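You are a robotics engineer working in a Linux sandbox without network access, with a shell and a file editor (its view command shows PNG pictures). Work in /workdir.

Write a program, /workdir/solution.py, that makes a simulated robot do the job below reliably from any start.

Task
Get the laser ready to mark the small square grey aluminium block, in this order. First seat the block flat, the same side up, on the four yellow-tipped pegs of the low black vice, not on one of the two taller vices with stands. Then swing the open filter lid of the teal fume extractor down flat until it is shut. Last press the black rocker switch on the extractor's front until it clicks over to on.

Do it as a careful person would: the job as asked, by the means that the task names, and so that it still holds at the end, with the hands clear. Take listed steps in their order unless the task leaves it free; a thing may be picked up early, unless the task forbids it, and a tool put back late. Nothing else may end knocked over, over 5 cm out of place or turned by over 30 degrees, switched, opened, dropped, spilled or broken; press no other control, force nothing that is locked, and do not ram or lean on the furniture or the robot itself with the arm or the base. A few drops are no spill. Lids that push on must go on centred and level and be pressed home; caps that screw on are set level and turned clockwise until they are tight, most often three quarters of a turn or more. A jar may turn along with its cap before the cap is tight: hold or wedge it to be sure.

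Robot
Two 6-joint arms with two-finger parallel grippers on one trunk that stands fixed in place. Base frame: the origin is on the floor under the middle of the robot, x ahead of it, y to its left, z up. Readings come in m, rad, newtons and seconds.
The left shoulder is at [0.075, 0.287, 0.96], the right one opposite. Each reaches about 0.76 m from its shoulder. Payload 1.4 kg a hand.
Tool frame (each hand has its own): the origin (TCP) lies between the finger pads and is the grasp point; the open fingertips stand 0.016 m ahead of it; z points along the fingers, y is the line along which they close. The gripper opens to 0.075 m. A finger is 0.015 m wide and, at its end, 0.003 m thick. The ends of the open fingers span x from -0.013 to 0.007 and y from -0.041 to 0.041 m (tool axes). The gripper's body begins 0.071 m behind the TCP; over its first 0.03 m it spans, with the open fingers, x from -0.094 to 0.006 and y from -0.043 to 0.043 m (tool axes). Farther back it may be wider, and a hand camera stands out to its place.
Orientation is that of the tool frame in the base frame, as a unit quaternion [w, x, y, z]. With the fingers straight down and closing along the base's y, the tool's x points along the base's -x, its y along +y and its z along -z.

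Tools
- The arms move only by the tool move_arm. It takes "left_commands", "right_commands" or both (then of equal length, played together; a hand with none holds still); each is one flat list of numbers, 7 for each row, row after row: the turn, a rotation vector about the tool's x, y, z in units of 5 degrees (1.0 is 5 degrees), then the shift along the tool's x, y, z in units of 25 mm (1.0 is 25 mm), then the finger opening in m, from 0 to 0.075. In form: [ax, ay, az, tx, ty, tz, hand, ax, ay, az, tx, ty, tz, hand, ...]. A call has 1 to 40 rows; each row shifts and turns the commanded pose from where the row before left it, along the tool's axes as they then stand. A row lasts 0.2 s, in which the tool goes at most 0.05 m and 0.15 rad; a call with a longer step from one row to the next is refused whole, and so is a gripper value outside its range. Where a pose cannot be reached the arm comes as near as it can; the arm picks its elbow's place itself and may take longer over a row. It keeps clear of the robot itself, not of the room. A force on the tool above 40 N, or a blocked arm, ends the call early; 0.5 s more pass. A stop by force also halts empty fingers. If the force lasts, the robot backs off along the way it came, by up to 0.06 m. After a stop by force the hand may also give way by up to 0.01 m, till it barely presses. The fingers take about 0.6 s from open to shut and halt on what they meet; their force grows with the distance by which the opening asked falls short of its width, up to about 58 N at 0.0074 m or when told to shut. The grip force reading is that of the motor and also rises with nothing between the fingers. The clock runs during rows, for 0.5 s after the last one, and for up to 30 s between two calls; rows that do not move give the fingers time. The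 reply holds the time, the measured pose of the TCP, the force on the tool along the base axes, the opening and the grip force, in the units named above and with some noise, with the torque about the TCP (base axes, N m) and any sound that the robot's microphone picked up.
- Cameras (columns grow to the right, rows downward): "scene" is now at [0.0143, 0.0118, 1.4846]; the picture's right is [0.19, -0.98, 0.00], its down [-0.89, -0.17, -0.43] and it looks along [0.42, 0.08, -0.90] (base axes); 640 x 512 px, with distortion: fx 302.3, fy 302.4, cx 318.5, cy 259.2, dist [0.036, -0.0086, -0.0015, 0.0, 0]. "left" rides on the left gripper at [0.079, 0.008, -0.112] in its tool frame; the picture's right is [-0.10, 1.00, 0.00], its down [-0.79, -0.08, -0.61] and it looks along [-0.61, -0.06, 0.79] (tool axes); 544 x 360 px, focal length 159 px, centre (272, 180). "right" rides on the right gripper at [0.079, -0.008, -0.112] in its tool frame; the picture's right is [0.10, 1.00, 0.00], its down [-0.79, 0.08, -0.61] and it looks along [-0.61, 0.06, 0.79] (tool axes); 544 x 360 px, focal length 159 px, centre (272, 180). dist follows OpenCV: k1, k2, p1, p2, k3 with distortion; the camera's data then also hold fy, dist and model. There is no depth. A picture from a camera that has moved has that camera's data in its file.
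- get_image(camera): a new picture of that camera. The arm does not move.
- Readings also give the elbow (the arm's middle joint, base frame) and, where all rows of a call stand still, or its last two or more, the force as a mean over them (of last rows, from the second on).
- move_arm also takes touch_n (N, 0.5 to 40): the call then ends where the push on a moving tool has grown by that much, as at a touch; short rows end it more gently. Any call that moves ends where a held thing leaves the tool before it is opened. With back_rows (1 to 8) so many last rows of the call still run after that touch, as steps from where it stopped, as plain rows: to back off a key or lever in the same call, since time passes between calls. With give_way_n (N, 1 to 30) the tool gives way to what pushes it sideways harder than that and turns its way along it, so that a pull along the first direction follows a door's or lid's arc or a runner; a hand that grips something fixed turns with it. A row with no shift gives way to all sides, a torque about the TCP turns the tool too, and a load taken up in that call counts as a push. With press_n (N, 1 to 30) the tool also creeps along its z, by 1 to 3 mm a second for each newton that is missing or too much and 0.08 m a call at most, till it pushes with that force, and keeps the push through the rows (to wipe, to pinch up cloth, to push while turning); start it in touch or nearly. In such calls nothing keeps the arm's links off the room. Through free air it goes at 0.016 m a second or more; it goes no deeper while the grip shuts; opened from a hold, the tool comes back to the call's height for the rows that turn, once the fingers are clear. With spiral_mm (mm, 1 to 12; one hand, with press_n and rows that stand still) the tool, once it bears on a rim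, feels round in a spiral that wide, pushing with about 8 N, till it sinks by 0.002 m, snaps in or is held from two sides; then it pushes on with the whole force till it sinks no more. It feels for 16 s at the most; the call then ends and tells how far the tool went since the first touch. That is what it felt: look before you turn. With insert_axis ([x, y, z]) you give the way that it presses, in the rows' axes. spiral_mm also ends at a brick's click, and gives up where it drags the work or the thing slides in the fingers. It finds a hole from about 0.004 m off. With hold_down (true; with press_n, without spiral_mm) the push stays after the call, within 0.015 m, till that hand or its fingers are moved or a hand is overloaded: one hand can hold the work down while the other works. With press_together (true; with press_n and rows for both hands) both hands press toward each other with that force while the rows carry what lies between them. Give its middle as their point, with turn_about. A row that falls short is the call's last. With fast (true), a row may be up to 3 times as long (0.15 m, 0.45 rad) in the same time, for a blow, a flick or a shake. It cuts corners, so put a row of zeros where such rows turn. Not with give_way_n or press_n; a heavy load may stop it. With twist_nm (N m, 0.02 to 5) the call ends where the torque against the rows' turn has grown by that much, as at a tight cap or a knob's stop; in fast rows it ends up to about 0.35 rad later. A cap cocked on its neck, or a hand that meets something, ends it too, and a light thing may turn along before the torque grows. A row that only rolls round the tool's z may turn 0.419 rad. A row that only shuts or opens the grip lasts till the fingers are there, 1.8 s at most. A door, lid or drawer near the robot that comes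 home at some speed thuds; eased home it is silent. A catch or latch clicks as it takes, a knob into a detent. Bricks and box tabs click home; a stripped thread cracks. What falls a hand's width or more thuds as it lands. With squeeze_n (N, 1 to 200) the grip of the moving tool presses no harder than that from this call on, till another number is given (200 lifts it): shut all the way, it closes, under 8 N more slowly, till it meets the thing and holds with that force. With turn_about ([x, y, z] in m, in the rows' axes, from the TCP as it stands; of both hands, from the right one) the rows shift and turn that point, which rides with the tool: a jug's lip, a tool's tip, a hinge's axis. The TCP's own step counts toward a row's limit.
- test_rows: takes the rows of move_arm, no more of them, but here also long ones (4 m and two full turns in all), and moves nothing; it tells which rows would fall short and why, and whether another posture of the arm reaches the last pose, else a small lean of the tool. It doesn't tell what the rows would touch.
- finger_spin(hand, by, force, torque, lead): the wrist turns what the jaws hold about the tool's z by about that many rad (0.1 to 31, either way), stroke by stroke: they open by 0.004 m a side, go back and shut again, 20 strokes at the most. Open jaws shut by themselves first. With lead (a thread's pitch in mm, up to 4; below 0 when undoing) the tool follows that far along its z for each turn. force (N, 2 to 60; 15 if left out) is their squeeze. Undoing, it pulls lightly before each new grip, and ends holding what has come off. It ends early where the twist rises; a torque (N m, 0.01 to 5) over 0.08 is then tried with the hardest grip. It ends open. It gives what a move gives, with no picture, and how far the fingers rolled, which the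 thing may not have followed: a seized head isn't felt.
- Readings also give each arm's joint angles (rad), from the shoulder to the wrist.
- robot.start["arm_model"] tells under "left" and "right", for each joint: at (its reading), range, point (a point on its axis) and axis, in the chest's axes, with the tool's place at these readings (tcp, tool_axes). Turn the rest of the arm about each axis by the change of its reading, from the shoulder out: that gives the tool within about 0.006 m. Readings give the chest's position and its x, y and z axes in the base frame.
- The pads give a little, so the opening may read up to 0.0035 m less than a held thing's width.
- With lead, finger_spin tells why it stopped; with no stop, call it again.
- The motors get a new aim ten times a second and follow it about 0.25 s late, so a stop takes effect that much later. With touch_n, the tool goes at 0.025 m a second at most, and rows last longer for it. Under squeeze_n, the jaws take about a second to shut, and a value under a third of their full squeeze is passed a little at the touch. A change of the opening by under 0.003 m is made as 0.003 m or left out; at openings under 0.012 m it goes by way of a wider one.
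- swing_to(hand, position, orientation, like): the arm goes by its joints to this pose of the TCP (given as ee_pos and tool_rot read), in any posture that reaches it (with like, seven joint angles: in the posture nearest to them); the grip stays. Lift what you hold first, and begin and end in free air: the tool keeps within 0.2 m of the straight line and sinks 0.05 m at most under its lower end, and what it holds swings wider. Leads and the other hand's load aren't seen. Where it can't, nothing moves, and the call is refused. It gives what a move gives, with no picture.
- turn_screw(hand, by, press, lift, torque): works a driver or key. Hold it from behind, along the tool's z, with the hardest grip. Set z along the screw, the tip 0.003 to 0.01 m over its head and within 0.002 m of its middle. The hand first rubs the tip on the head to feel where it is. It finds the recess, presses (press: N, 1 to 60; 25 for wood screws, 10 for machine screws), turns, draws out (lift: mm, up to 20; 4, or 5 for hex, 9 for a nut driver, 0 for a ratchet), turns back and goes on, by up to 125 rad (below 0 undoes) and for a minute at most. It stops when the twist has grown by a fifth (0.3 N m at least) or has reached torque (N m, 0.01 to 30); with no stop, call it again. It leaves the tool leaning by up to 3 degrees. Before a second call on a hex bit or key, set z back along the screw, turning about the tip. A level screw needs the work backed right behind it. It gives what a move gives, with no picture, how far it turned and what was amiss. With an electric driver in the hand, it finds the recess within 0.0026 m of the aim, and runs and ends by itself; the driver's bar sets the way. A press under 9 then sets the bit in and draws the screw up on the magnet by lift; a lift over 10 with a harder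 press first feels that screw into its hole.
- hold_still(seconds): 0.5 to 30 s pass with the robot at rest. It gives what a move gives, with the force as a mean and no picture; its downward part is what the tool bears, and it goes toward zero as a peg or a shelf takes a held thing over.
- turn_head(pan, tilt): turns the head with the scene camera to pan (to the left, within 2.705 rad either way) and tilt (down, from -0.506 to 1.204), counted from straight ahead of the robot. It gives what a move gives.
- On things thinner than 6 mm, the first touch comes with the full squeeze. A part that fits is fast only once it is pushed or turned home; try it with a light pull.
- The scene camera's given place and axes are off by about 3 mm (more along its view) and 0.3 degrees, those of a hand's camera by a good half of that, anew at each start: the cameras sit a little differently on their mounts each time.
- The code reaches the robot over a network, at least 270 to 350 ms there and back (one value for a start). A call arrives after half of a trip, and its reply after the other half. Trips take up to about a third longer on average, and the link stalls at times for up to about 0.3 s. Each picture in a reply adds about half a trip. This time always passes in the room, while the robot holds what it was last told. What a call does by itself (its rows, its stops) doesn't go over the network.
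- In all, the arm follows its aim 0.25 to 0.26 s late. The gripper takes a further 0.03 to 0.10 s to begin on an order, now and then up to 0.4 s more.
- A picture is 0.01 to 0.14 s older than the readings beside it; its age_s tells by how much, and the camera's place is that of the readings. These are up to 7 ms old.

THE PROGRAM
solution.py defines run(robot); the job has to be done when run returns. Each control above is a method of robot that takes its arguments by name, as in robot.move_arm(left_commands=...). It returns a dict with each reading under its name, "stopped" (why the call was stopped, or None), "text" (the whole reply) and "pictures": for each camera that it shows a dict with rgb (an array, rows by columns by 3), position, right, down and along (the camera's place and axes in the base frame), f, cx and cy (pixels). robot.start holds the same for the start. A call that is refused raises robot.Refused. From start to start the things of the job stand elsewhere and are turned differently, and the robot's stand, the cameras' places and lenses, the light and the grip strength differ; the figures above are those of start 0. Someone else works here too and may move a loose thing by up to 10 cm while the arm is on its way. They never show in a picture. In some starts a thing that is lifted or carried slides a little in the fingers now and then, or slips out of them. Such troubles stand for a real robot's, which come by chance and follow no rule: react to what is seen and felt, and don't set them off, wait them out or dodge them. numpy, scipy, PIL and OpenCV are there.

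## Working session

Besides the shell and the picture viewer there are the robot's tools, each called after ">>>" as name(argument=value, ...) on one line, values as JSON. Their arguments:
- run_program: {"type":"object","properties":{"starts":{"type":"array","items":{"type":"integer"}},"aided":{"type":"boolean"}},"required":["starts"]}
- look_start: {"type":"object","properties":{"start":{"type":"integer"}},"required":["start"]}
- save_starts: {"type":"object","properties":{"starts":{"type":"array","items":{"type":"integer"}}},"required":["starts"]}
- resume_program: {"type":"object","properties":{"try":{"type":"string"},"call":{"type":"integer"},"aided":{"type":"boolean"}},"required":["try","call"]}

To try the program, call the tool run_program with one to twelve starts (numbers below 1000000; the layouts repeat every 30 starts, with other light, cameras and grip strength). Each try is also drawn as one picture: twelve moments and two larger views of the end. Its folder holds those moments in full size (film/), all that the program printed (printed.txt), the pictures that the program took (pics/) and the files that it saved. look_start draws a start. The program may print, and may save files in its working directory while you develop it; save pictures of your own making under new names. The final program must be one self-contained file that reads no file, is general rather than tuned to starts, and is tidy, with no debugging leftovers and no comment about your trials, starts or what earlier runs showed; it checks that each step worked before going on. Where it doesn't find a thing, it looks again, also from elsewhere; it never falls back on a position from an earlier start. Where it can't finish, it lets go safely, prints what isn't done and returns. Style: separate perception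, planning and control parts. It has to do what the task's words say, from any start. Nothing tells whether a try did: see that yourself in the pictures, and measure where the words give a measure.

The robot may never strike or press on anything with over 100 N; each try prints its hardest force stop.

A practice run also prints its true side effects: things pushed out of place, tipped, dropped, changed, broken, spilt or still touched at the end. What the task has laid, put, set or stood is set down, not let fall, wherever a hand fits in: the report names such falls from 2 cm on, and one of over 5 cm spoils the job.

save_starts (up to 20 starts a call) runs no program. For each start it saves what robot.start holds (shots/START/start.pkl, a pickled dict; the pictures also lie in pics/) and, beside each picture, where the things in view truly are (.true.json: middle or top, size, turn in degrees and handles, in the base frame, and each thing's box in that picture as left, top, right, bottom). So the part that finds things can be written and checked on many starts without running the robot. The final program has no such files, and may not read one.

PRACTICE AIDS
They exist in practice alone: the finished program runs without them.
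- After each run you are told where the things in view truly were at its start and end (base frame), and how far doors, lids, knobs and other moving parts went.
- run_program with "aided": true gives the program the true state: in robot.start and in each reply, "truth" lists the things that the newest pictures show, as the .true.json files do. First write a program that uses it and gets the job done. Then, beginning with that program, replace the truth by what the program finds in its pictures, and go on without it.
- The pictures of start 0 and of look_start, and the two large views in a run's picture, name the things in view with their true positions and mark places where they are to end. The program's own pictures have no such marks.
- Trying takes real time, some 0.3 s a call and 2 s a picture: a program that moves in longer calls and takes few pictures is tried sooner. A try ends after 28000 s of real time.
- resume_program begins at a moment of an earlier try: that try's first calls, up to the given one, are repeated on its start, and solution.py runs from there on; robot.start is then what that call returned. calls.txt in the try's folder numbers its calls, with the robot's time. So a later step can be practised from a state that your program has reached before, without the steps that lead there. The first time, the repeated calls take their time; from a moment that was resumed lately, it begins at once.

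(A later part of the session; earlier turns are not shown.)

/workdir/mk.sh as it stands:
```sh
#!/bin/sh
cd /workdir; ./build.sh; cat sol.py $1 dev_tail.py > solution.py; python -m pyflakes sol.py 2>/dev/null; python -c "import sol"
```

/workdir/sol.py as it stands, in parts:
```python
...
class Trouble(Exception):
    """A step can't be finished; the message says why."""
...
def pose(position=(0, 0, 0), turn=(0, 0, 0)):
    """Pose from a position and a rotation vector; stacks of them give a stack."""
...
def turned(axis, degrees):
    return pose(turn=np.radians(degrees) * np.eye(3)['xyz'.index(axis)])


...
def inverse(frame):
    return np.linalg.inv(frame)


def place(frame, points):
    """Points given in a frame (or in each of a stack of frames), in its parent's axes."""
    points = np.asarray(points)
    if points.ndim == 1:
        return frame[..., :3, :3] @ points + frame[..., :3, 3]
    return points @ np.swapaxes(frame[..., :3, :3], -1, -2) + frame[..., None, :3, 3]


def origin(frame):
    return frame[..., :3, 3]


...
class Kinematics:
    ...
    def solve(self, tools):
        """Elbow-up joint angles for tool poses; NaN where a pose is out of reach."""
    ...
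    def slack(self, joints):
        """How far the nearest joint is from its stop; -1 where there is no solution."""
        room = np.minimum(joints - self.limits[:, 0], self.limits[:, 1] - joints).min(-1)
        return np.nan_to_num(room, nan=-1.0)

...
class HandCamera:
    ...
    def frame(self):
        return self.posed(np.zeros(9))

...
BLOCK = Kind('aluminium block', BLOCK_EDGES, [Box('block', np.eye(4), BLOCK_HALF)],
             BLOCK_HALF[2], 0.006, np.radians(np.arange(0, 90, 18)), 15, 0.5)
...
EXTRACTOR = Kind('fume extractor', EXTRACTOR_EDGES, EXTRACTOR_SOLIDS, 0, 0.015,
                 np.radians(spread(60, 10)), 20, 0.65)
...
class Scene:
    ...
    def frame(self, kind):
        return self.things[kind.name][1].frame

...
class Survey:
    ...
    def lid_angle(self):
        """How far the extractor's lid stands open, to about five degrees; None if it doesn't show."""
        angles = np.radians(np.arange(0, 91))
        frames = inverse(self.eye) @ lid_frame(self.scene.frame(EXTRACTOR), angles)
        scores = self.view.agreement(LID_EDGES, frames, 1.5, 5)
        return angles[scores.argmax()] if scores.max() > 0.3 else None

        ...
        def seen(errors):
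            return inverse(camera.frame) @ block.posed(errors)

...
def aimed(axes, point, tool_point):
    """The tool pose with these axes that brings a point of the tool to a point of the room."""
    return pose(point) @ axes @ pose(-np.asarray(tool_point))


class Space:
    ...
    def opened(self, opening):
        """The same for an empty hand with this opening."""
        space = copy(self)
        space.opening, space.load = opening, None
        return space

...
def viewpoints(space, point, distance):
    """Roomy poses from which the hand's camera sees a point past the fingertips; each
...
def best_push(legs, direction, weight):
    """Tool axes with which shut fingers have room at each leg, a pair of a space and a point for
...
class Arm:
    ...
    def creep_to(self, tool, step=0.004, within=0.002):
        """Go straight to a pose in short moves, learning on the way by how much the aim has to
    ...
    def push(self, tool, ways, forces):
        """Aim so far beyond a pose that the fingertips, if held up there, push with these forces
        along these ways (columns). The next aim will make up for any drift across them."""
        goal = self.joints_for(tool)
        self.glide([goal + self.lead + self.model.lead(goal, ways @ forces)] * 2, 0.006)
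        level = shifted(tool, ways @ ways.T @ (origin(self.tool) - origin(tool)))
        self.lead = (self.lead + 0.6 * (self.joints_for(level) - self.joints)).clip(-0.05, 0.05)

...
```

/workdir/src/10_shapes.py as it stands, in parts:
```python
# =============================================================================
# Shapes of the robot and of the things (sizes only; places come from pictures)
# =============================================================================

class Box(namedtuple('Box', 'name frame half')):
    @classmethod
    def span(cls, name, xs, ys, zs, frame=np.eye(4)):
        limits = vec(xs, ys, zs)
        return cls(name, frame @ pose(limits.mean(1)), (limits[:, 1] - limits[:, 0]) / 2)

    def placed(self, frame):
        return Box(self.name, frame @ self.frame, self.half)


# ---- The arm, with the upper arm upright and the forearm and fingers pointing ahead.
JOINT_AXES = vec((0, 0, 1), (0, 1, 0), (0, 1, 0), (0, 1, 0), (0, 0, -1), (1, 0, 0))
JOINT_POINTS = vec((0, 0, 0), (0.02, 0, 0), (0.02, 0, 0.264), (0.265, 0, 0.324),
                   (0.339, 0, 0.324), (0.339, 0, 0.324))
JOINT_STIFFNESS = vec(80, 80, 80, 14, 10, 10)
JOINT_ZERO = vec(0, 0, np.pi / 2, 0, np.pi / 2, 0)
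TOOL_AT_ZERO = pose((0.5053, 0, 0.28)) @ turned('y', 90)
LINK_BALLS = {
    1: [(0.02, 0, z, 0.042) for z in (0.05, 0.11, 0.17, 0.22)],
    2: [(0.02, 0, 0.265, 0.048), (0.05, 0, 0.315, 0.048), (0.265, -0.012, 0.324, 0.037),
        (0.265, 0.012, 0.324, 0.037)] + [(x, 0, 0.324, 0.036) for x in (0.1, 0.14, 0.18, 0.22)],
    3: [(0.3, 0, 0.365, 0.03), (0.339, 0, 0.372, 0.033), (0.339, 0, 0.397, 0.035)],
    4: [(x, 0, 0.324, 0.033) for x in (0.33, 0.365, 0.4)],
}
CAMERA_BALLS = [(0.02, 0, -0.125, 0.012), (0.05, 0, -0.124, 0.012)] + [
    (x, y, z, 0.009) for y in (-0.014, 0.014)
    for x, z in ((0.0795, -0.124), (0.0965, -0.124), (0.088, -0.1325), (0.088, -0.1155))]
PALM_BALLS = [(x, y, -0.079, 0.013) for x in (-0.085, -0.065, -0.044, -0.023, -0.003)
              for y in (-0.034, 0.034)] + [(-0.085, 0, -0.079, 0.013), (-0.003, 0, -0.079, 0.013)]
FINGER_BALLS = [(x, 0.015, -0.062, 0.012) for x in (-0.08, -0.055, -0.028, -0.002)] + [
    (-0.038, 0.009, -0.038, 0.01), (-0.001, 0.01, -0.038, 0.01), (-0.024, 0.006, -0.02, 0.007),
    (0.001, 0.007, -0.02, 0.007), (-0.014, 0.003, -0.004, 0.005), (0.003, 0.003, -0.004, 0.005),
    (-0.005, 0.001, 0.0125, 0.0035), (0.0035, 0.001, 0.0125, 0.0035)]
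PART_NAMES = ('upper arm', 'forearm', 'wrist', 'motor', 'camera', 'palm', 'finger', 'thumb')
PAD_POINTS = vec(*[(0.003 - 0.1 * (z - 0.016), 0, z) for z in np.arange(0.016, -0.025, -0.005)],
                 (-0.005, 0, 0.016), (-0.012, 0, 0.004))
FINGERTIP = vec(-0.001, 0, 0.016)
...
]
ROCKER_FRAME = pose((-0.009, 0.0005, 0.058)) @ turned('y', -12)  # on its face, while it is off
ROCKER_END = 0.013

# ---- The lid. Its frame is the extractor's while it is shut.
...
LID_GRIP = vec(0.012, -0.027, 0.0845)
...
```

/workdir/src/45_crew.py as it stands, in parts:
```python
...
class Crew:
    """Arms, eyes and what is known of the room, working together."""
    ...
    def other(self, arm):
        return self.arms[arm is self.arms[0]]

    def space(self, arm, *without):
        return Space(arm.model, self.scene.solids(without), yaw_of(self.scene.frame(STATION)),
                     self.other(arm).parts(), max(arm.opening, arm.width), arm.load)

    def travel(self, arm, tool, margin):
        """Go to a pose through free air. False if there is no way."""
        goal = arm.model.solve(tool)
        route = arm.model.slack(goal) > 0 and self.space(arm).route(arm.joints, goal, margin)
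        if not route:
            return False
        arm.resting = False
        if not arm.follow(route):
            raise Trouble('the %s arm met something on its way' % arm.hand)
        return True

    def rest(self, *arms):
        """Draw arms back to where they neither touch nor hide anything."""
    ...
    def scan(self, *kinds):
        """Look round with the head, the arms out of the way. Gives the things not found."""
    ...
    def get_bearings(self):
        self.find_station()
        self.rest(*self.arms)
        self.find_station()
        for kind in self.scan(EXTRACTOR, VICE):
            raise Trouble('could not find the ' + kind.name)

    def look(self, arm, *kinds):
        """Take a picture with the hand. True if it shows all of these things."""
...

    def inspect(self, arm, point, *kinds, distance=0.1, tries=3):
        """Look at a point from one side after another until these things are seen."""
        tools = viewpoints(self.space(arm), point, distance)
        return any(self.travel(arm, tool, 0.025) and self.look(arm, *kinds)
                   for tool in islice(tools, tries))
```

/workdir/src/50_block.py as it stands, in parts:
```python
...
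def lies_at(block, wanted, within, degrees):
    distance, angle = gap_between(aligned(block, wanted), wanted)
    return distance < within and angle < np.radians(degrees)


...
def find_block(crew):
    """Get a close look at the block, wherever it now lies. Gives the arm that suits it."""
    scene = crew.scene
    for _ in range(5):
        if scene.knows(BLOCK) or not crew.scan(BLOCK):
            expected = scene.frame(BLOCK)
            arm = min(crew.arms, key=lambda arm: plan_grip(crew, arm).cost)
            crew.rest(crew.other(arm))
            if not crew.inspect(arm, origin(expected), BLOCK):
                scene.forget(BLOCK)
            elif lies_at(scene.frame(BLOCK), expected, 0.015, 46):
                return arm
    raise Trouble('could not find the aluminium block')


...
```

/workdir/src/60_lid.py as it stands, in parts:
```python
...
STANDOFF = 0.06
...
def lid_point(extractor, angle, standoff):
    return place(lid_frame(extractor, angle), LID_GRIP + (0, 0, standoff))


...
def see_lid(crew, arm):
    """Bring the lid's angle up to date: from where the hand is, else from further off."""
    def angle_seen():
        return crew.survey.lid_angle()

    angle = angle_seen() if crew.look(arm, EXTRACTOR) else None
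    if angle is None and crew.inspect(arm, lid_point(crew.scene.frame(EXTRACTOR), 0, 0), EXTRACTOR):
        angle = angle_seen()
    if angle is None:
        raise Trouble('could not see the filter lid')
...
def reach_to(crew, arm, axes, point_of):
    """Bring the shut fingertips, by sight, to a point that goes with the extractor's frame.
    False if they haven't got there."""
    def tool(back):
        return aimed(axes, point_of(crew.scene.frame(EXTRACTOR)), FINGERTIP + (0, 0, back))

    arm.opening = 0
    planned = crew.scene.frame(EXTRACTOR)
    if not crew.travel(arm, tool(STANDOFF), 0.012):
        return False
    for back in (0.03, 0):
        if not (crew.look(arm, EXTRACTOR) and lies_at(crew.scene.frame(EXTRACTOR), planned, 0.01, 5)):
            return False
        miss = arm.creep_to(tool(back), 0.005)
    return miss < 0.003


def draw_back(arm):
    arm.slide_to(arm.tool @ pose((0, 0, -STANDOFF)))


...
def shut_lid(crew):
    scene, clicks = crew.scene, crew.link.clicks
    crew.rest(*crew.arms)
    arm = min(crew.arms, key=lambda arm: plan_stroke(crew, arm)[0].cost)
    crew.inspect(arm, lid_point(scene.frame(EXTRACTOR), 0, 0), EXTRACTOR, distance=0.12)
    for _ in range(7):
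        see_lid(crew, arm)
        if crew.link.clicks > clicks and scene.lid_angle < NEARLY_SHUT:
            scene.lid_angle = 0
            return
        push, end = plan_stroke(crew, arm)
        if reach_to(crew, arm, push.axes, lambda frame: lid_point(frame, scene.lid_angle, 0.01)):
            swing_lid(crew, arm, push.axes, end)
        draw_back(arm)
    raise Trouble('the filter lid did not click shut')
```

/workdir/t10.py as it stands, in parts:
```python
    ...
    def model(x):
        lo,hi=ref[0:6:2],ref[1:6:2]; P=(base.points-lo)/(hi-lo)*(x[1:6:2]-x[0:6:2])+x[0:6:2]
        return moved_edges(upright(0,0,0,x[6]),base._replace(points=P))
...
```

```bash
cd /workdir; cat > ed.py <<'E'
def sub(f,a,b):
    f='/workdir/'+f; s=open(f).read(); assert s.count(a)==1,(f,a,s.count(a)); open(f,'w').write(s.replace(a,b))
E
python - <<'E'
from ed import sub
sub('src/10_shapes.py','''ROCKER_FRAME = pose((-0.009, 0.0005, 0.058)) @ turned('y', -12)  # on its face, while it is off
ROCKER_END = 0.013
''','''ROCKER_FRAME = pose((-0.0105, 0, 0.0615)) @ turned('y', -12)  # on its raised half, while it is off
''')
sub('src/45_crew.py','''        goal = arm.model.solve(tool)
        route = arm.model.slack(goal) > 0 and self.space(arm).route(arm.joints, goal, margin)
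        if not route:
''','''        goal, space = arm.model.solve(tool), self.space(arm)
        route = arm.model.slack(goal) > 0 and (space.route(arm.joints, goal, margin)
                                               or space.route(arm.joints, goal, 0.4 * margin))
        if not route:
''')
sub('src/45_crew.py','''    def inspect(self, arm, point, *kinds, distance=0.1, tries=3):
        """Look at a point from one side after another until these things are seen."""
        tools = viewpoints(self.space(arm), point, distance)
        return any(self.travel(arm, tool, 0.025) and self.look(arm, *kinds)
                   for tool in islice(tools, tries))
''','''    def inspect(self, arm, kind, point=(0, 0, 0)):
        """Look at a point of a thing from one side after another until the thing is seen."""
        tools = viewpoints(self.space(arm), place(self.scene.frame(kind), point), 0.11)
        return any(self.travel(arm, tool, 0.025) and self.look(arm, kind) for tool in islice(tools, 3))

    def seek(self, arm, kind, point=(0, 0, 0)):
        """Get a close look at a thing, even if it has been moved."""
        self.rest(self.other(arm))
        if not (self.inspect(arm, kind, point) or not self.scan(kind) and self.inspect(arm, kind, point)):
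            raise Trouble('could not find the ' + kind.name)
''')
sub('src/50_block.py','crew.inspect(arm, origin(expected), BLOCK)','crew.inspect(arm, BLOCK)')
sub('src/60_lid.py','''    def angle_seen():
        return crew.survey.lid_angle()

    angle = angle_seen() if crew.look(arm, EXTRACTOR) else None
    if angle is None and crew.inspect(arm, lid_point(crew.scene.frame(EXTRACTOR), 0, 0), EXTRACTOR):
        angle = angle_seen()
''','''    angle = crew.survey.lid_angle() if not arm.resting and crew.look(arm, EXTRACTOR) else None
    if angle is None:
        crew.seek(arm, EXTRACTOR, LID_GRIP)
        angle = crew.survey.lid_angle()
''')
sub('src/60_lid.py','''    crew.inspect(arm, lid_point(scene.frame(EXTRACTOR), 0, 0), EXTRACTOR, distance=0.12)
''','')
sub('src/60_lid.py','''    if not crew.travel(arm, tool(STANDOFF), 0.012):
        return False
    for back in (0.03, 0):
        if not (crew.look(arm, EXTRACTOR) and lies_at(crew.scene.frame(EXTRACTOR), planned, 0.01, 5)):
            return False
        miss = arm.creep_to(tool(back), 0.005)
    return miss < 0.003
''','''    if not (crew.travel(arm, tool(STANDOFF), 0.012) and crew.look(arm, EXTRACTOR)
            and lies_at(crew.scene.frame(EXTRACTOR), planned, 0.01, 5)):
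        return False
    arm.creep_to(tool(STANDOFF / 2), 0.005)
    crew.look(arm)
    return arm.creep_to(tool(0), 0.005) < 0.004
''')
open('src/70_switch.py','w').write('''

# =============================================================================
# Step 3: the switch
# =============================================================================

# How far above the usual spot to press, and what share of the force to send upward.
ROCKER_PRESSES = ((0, 0.6), (-0.002, 1.0), (0.002, 0.8), (0, 1.0))


def rocker_spot(extractor, rise=0, standoff=0):
    return extractor @ ROCKER_FRAME @ pose((-standoff, 0, rise))


def plan_press(crew, arm):
    extractor = crew.scene.frame(EXTRACTOR)
    return best_push([(crew.space(arm).opened(0), origin(rocker_spot(extractor, 0, 0.003)))],
                     extractor[:3, 0], 40)


def press_rocker(crew, arm, axes, spot, lift):
    """Lay the fingertips on a spot of the rocker, then press ever harder, inward and upward.
    This ends at its click, or when they slip off or the extractor gives way."""
    tool, clicks = aimed(axes, origin(spot), FINGERTIP), crew.link.clicks
    for count in range(6):
        arm.push(tool, spot[:3, [0]], [1.5])
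        if count and abs(place(inverse(spot), arm.tip)[2]) < 0.0015:
            break
    for force in range(3, 16):
        depth, aside, rise = place(inverse(spot), arm.tip)
        if crew.link.clicks > clicks or depth > 0.012 or abs(aside) > 0.007 or rise > 0.01:
            break
        arm.push(tool, spot[:3, [0, 2]], [force, lift * (force - 2)])


def switch_on(crew):
    scene, clicks = crew.scene, crew.link.clicks
    arm = min(crew.arms, key=lambda arm: plan_press(crew, arm).cost + 3 * arm.resting)
    crew.rest(crew.other(arm))
    for rise, lift in ROCKER_PRESSES:
        axes = plan_press(crew, arm).axes
        if reach_to(crew, arm, axes, lambda frame: origin(rocker_spot(frame, rise, 0.004))):
            press_rocker(crew, arm, axes, rocker_spot(scene.frame(EXTRACTOR), rise), lift)
        draw_back(arm)
        if (crew.link.clicks - clicks) % 2:
            return
        crew.seek(arm, EXTRACTOR, LID_GRIP)
    raise Trouble('the rocker did not click over')
''')
E
cat > x_ext.py <<'E'

def run(robot):
    crew=Crew(robot); crew.get_bearings(); shut_lid(crew); switch_on(crew); crew.rest(*crew.arms)
E
./mk.sh x_ext.py
```

```text
(no output)
```

>>> run_program(starts=[2,3,14,28], aided=true)

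```text
start 2: the program ran to its end; ended at 141 s after 87 calls; force stops 0; side effects: none; picture: runs/017_start2/film.png
truly, at the start (base frame, m): aluminium block middle [0.507, 0.371, 0.76], turned 6.0 degrees; flat peg vice pegs top [0.47, 0.224, 0.824], turned -90.0 degrees; extractor filter lid middle [0.62, -0.251, 0.854], turned to 80.0 degrees (shut 0.0, open 88.0); extractor switch middle [0.576, -0.163, 0.804], turned to -12.0 degrees (shut -12.0, open 12.0); white plastic block middle [0.431, 0.468, 0.757], turned -90.0 degrees; mouse menu button middle [0.483, -0.154, 0.775], slid to -0.0 (shut 0.0, open 0.001); mouse click button middle [0.486, -0.177, 0.775], slid to -0.0 (shut 0.0, open 0.001); lens locker door middle [0.506, 0.517, 0.827], turned to 0.0 degrees (shut 0.0, open 100.0); tray side clamp middle [0.541, 0.309, 0.976], slid to 0.0 (shut 0.0, open 0.064); wireless mouse middle [0.503, -0.164, 0.767], turned -83.0 degrees; key strap middle [0.544, -0.297, 1.098]; wooden stick middle [0.489, -0.082, 0.753], turned -90.0 degrees; laptop tray middle [0.582, 0.512, 0.985], turned to -0.0 degrees (shut 0.0, open 40.0); long hex key middle [0.504, -0.097, 0.752], turned -90.0 degrees; laser key middle [0.522, -0.35, 1.113], turned to -0.0 degrees (shut 0.0, open 90.0); flat peg vice middle [0.47, 0.222, 0.811], turned -90.0 degrees
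truly, at the end (base frame, m): aluminium block middle [0.507, 0.371, 0.76], turned 6.0 degrees; flat peg vice pegs top [0.47, 0.224, 0.824], turned -90.0 degrees; extractor filter lid middle [0.623, -0.217, 0.831], turned to -0.0 degrees (shut 0.0, open 88.0); extractor switch middle [0.576, -0.163, 0.806], turned to 12.0 degrees (shut -12.0, open 12.0); key strap middle [0.544, -0.297, 1.098]; laser key middle [0.522, -0.35, 1.113], turned to -0.0 degrees (shut 0.0, open 90.0); emergency stop middle [0.519, -0.405, 1.116], slid to 0.0 (shut 0.0, open 0.007); mouse click button middle [0.486, -0.177, 0.775], slid to -0.0 (shut 0.0, open 0.001); mouse menu button middle [0.483, -0.154, 0.775], slid to -0.0 (shut 0.0, open 0.001); tray side clamp middle [0.541, 0.309, 0.976], slid to 0.0 (shut 0.0, open 0.064); laptop tray middle [0.582, 0.512, 0.985], turned to -0.0 degrees (shut 0.0, open 40.0); wireless mouse middle [0.503, -0.164, 0.767], turned -83.0 degrees; lens locker door middle [0.506, 0.517, 0.827], turned to 0.0 degrees (shut 0.0, open 100.0); spare key middle [0.581, -0.312, 1.174], turned -91.0 degrees; laser source button middle [0.535, -0.464, 1.117], slid to -0.0 (shut 0.0, open 0.003); white plastic block middle [0.431, 0.468, 0.757], turned -90.0 degrees
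truly, parts that move: extractor filter lid turns from 0 (shut) to 88 (open) degrees: 80 at the start, -0 to 80 on the way, -0 at the end; extractor switch turns from -12 (shut) to 12 (open) degrees: -12 at the start, -12 to 12 on the way, 12 at the end; mouse menu button slides from 0 (shut) to 1 (open) mm: -0 at the start, -0 to -0 on the way, -0 at the end; mouse click button slides from 0 (shut) to 1 (open) mm: -0 at the start, -0 to -0 on the way, -0 at the end; lens locker door turns from 0 (shut) to 100 (open) degrees: 0 at the start, 0 to 0 on the way, 0 at the end; tray side clamp slides from 0 (shut) to 64 (open) mm: 0 at the start, 0 to 0 on the way, 0 at the end; laptop tray turns from 0 (shut) to 40 (open) degrees: -0 at the start, -0 to -0 on the way, -0 at the end; laser key turns from 0 (shut) to 90 (open) degrees: -0 at the start, -0 to -0 on the way, -0 at the end
  87 r rows 25 tool [ 335.6 -249.7  997.5] lag [-0.4  1.9 -2.7] [0.4 0.4 0.1] F [0.9, 1.0, -0.7] w 0.0/42N
END cpu 18.3

start 3: the program ran to its end; ended at 140 s after 82 calls; force stops 0; side effects: none; picture: runs/017_start3/film.png
truly, at the start (base frame, m): aluminium block middle [0.393, 0.339, 0.76], turned 130.0 degrees; flat peg vice pegs top [0.42, 0.174, 0.824], turned -90.0 degrees; extractor filter lid middle [0.57, -0.301, 0.854], turned to 80.0 degrees (shut 0.0, open 88.0); extractor switch middle [0.526, -0.213, 0.804], turned to -12.0 degrees (shut -12.0, open 12.0); key strap middle [0.494, -0.347, 1.098]; lens cap middle [0.472, 0.079, 1.09], turned -90.0 degrees; flat peg vice screw middle [0.42, 0.127, 0.802], turned to 0.0 degrees (shut 0.0, open 360.0); flat peg vice jaw middle [0.42, 0.154, 0.811], slid to -0.0 (shut -0.018, open 0.002);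 laser key middle [0.472, -0.4, 1.113], turned to -0.0 degrees (shut 0.0, open 90.0); flat peg vice middle [0.42, 0.172, 0.811], turned -90.0 degrees; mouse click button middle [0.436, -0.227, 0.775], slid to -0.0 (shut 0.0, open 0.001); mouse menu button middle [0.433, -0.204, 0.775], slid to -0.0 (shut 0.0, open 0.001); wireless mouse middle [0.453, -0.214, 0.767], turned -83.0 degrees; emergency stop middle [0.469, -0.455, 1.116], slid to 0.0 (shut 0.0, open 0.007); tray side clamp middle [0.491, 0.259, 0.976], slid to 0.0 (shut 0.0, open 0.064); spare key middle [0.531, -0.362, 1.174], turned -91.0 degrees
truly, at the end (base frame, m): aluminium block middle [0.393, 0.339, 0.76], turned 130.0 degrees; flat peg vice pegs top [0.42, 0.174, 0.824], turned -90.0 degrees; extractor filter lid middle [0.573, -0.267, 0.831], turned to -0.0 degrees (shut 0.0, open 88.0); extractor switch middle [0.526, -0.213, 0.806], turned to 12.0 degrees (shut -12.0, open 12.0); laser key middle [0.472, -0.4, 1.113], turned to -0.0 degrees (shut 0.0, open 90.0); tray side clamp middle [0.491, 0.259, 0.976], slid to 0.0 (shut 0.0, open 0.064); emergency stop middle [0.469, -0.455, 1.116], slid to 0.0 (shut 0.0, open 0.007); key strap middle [0.494, -0.347, 1.098]; laptop tray middle [0.532, 0.462, 0.985], turned to -0.0 degrees (shut 0.0, open 40.0); spare key middle [0.531, -0.362, 1.174], turned -91.0 degrees; sheet clamp bar middle [0.528, -0.472, 1.166], turned -92.0 degrees; lens locker door middle [0.456, 0.467, 0.827], turned to 0.0 degrees (shut 0.0, open 100.0); mouse click button middle [0.436, -0.227, 0.775], slid to -0.0 (shut 0.0, open 0.001); mouse wheel middle [0.429, -0.217, 0.772], turned to -0.0 degrees (shut 0.0, open 360.0); mouse menu button middle [0.433, -0.204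, 0.775], slid to -0.0 (shut 0.0, open 0.001); lens cap middle [0.472, 0.079, 1.09], turned -90.0 degrees
truly, parts that move: extractor filter lid turns from 0 (shut) to 88 (open) degrees: 80 at the start, -0 to 80 on the way, -0 at the end; extractor switch turns from -12 (shut) to 12 (open) degrees: -12 at the start, -12 to 12 on the way, 12 at the end; flat peg vice screw turns from 0 (shut) to 360 (open) degrees: 0 at the start, 0 to 0 on the way, 0 at the end; flat peg vice jaw slides from -18 (shut) to 2 (open) mm: -0 at the start, -0 to -0 on the way, -0 at the end; laser key turns from 0 (shut) to 90 (open) degrees: -0 at the start, -0 to -0 on the way, -0 at the end; mouse click button slides from 0 (shut) to 1 (open) mm: -0 at the start, -0 to -0 on the way, -0 at the end; mouse menu button slides from 0 (shut) to 1 (open) mm: -0 at the start, -0 to -0 on the way, -0 at the end; emergency stop slides from 0 (shut) to 7 (open) mm: 0 at the start, 0 to 0 on the way, 0 at the end
  82 r rows 23 tool [ 322.1 -395.1  995.5] lag [-1.3  0.9 -4.9] [0.1 0.4 0. ] F [1.1, 1.1, -1.5] w 0.0/42N
END cpu 16.9

start 14: the program ran to its end; ended at 139 s after 98 calls; force stops 0; side effects: none; picture: runs/017_start14/film.png
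truly, at the start (base frame, m): aluminium block middle [0.653, -0.05, 0.76], turned 149.0 degrees; flat peg vice pegs top [0.491, -0.103, 0.824], turned -135.0 degrees; extractor filter lid middle [0.261, -0.545, 0.854], turned to 80.0 degrees (shut 0.0, open 88.0); extractor switch middle [0.292, -0.451, 0.804], turned to -12.0 degrees (shut -12.0, open 12.0); extractor hose middle [0.364, -0.513, 0.902], turned to 0.0 degrees (shut -25.0, open 22.0); mouse menu button middle [0.233, -0.38, 0.775], slid to -0.0 (shut 0.0, open 0.001); key strap middle [0.175, -0.523, 1.098]; mouse click button middle [0.219, -0.398, 0.775], slid to -0.0 (shut 0.0, open 0.001); mouse wheel middle [0.221, -0.386, 0.772], turned to -0.0 degrees (shut 0.0, open 360.0); wireless mouse middle [0.24, -0.401, 0.767], turned -128.0 degrees; long hex key middle [0.288, -0.354, 0.752], turned -135.0 degrees; wooden stick middle [0.288, -0.333, 0.753], turned -135.0 degrees; short hex key middle [0.293, -0.367, 0.752], turned -135.0 degrees; grey used filter middle [0.298, -0.527, 0.791], turned -140.0 degrees; lens cap middle [0.46, -0.207, 1.09], turned -135.0 degrees; fume extractor middle [0.357, -0.528, 0.792], turned -140.0 degrees
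truly, at the end (base frame, m): aluminium block middle [0.653, -0.05, 0.76], turned 149.0 degrees; flat peg vice pegs top [0.491, -0.103, 0.824], turned -135.0 degrees; extractor filter lid middle [0.287, -0.523, 0.831], turned to -0.0 degrees (shut 0.0, open 88.0); extractor switch middle [0.292, -0.452, 0.806], turned to 12.0 degrees (shut -12.0, open 12.0); extractor hose middle [0.364, -0.513, 0.902], turned to -0.0 degrees (shut -25.0, open 22.0); spare key middle [0.19, -0.56, 1.174], turned -135.0 degrees; fume extractor middle [0.357, -0.529, 0.792], turned -140.0 degrees; mouse menu button middle [0.233, -0.38, 0.775], slid to -0.0 (shut 0.0, open 0.001); mouse click button middle [0.219, -0.398, 0.775], slid to -0.0 (shut 0.0, open 0.001); wireless mouse middle [0.24, -0.401, 0.767], turned -128.0 degrees; short hex key middle [0.293, -0.367, 0.752], turned -135.0 degrees; long hex key middle [0.288, -0.354, 0.752], turned -135.0 degrees; wooden stick middle [0.288, -0.333, 0.753], turned -135.0 degrees; glasses case lid middle [0.503, -0.454, 0.821], turned to -0.0 degrees (shut 0.0, open 95.0); emergency stop middle [0.081, -0.583, 1.116], slid to 0.0 (shut 0.0, open 0.007); glasses case middle [0.504, -0.455, 0.788], turned -143.0 degrees
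truly, parts that move: extractor filter lid turns from 0 (shut) to 88 (open) degrees: 80 at the start, -0 to 80 on the way, -0 at the end; extractor switch turns from -12 (shut) to 12 (open) degrees: -12 at the start, -12 to 12 on the way, 12 at the end; extractor hose turns from -25 (shut) to 22 (open) degrees: 0 at the start, 0 to 0 on the way, -0 at the end; mouse menu button slides from 0 (shut) to 1 (open) mm: -0 at the start, -0 to -0 on the way, -0 at the end; mouse click button slides from 0 (shut) to 1 (open) mm: -0 at the start, -0 to -0 on the way, -0 at the end; mouse wheel turns from 0 (shut) to 360 (open) degrees: -0 at the start, -0 to -0 on the way, -0 at the end; laser head slides from -100 (shut) to 120 (open) mm: -0 at the start, -0 to -0 on the way, -0 at the end; glasses case lid turns from 0 (shut) to 95 (open) degrees: -0 at the start, -0 to -0 on the way, -0 at the end
  98 r rows 20 tool [ 300.6 -439.3  998.9] lag [-1.7  0.6 -0.9] [0.5 0.1 0.7] F [-2.9, 1.0, -2.5] w 0.0/46N
END cpu 17.2

start 28: the program ran to its end; ended at 31 s after 18 calls; force stops 0; side effects: none; picture: runs/017_start28/film.png
truly, at the start (base frame, m): aluminium block middle [0.579, -0.183, 0.76], turned -52.0 degrees; flat peg vice pegs top [0.455, -0.209, 0.824], turned -135.0 degrees; extractor filter lid middle [0.225, -0.651, 0.854], turned to 80.0 degrees (shut 0.0, open 88.0); extractor switch middle [0.257, -0.557, 0.804], turned to -12.0 degrees (shut -12.0, open 12.0); stop screw middle [0.247, -0.335, 0.779], turned -135.0 degrees; stop screw middle [0.265, -0.354, 0.779], turned -135.0 degrees; stop screw middle [0.283, -0.372, 0.779], turned -135.0 degrees; flat peg vice screw middle [0.422, -0.243, 0.802], turned to 0.0 degrees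 (shut 0.0, open 360.0); flat peg vice jaw middle [0.441, -0.223, 0.811], slid to -0.0 (shut -0.018, open 0.002); wooden stick middle [0.253, -0.439, 0.753], turned -135.0 degrees; long hex key middle [0.252, -0.46, 0.752], turned -135.0 degrees; flat peg vice middle [0.454, -0.211, 0.811], turned -135.0 degrees; mouse menu button middle [0.198, -0.486, 0.775], slid to -0.0 (shut 0.0, open 0.001); pale blue plastic mat middle [0.424, -0.299, 0.751], turned -135.0 degrees; mouse wheel middle [0.186, -0.492, 0.772], turned to -0.0 degrees (shut 0.0, open 360.0); white backing tile middle [0.458, -0.308, 0.78], turned -135.0 degrees
truly, at the end (base frame, m): aluminium block middle [0.579, -0.183, 0.76], turned -52.0 degrees; flat peg vice pegs top [0.455, -0.209, 0.824], turned -135.0 degrees; extractor filter lid middle [0.225, -0.651, 0.854], turned to 80.0 degrees (shut 0.0, open 88.0); extractor switch middle [0.257, -0.557, 0.804], turned to -12.0 degrees (shut -12.0, open 12.0); extractor hose middle [0.329, -0.619, 0.902], turned to 0.0 degrees (shut -25.0, open 22.0); grey used filter middle [0.262, -0.633, 0.791], turned -140.0 degrees; mouse menu button middle [0.198, -0.486, 0.775], slid to -0.0 (shut 0.0, open 0.001); mouse click button middle [0.183, -0.504, 0.775], slid to -0.0 (shut 0.0, open 0.001); mouse wheel middle [0.186, -0.492, 0.772], turned to -0.0 degrees (shut 0.0, open 360.0); wireless mouse middle [0.205, -0.507, 0.767], turned -128.0 degrees; fume extractor middle [0.322, -0.635, 0.792], turned -140.0 degrees; short hex key middle [0.258, -0.473, 0.752], turned -135.0 degrees; long hex key middle [0.252, -0.46, 0.752], turned -135.0 degrees; wooden stick middle [0.253, -0.439, 0.753], turned -135.0 degrees; stop screw middle [0.283, -0.372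, 0.779], turned -135.0 degrees; lens cap middle [0.425, -0.313, 1.09], turned -135.0 degrees
truly, parts that move: extractor filter lid turns from 0 (shut) to 88 (open) degrees: 80 at the start, 80 to 80 on the way, 80 at the end; extractor switch turns from -12 (shut) to 12 (open) degrees: -12 at the start, -12 to -12 on the way, -12 at the end; flat peg vice screw turns from 0 (shut) to 360 (open) degrees: 0 at the start, 0 to 0 on the way, 0 at the end; flat peg vice jaw slides from -18 (shut) to 2 (open) mm: -0 at the start, -0 to -0 on the way, -0 at the end; mouse menu button slides from 0 (shut) to 1 (open) mm: -0 at the start, -0 to -0 on the way, -0 at the end; mouse wheel turns from 0 (shut) to 360 (open) degrees: -0 at the start, -0 to -0 on the way, -0 at the end; laser key turns from 0 (shut) to 90 (open) degrees: -0 at the start, -0 to -0 on the way, -0 at the end; extractor hose turns from -25 (shut) to 22 (open) degrees: 0 at the start, 0 to 0 on the way, 0 at the end
<run_path>.Trouble: could not see the filter lid
END cpu 7.1
```

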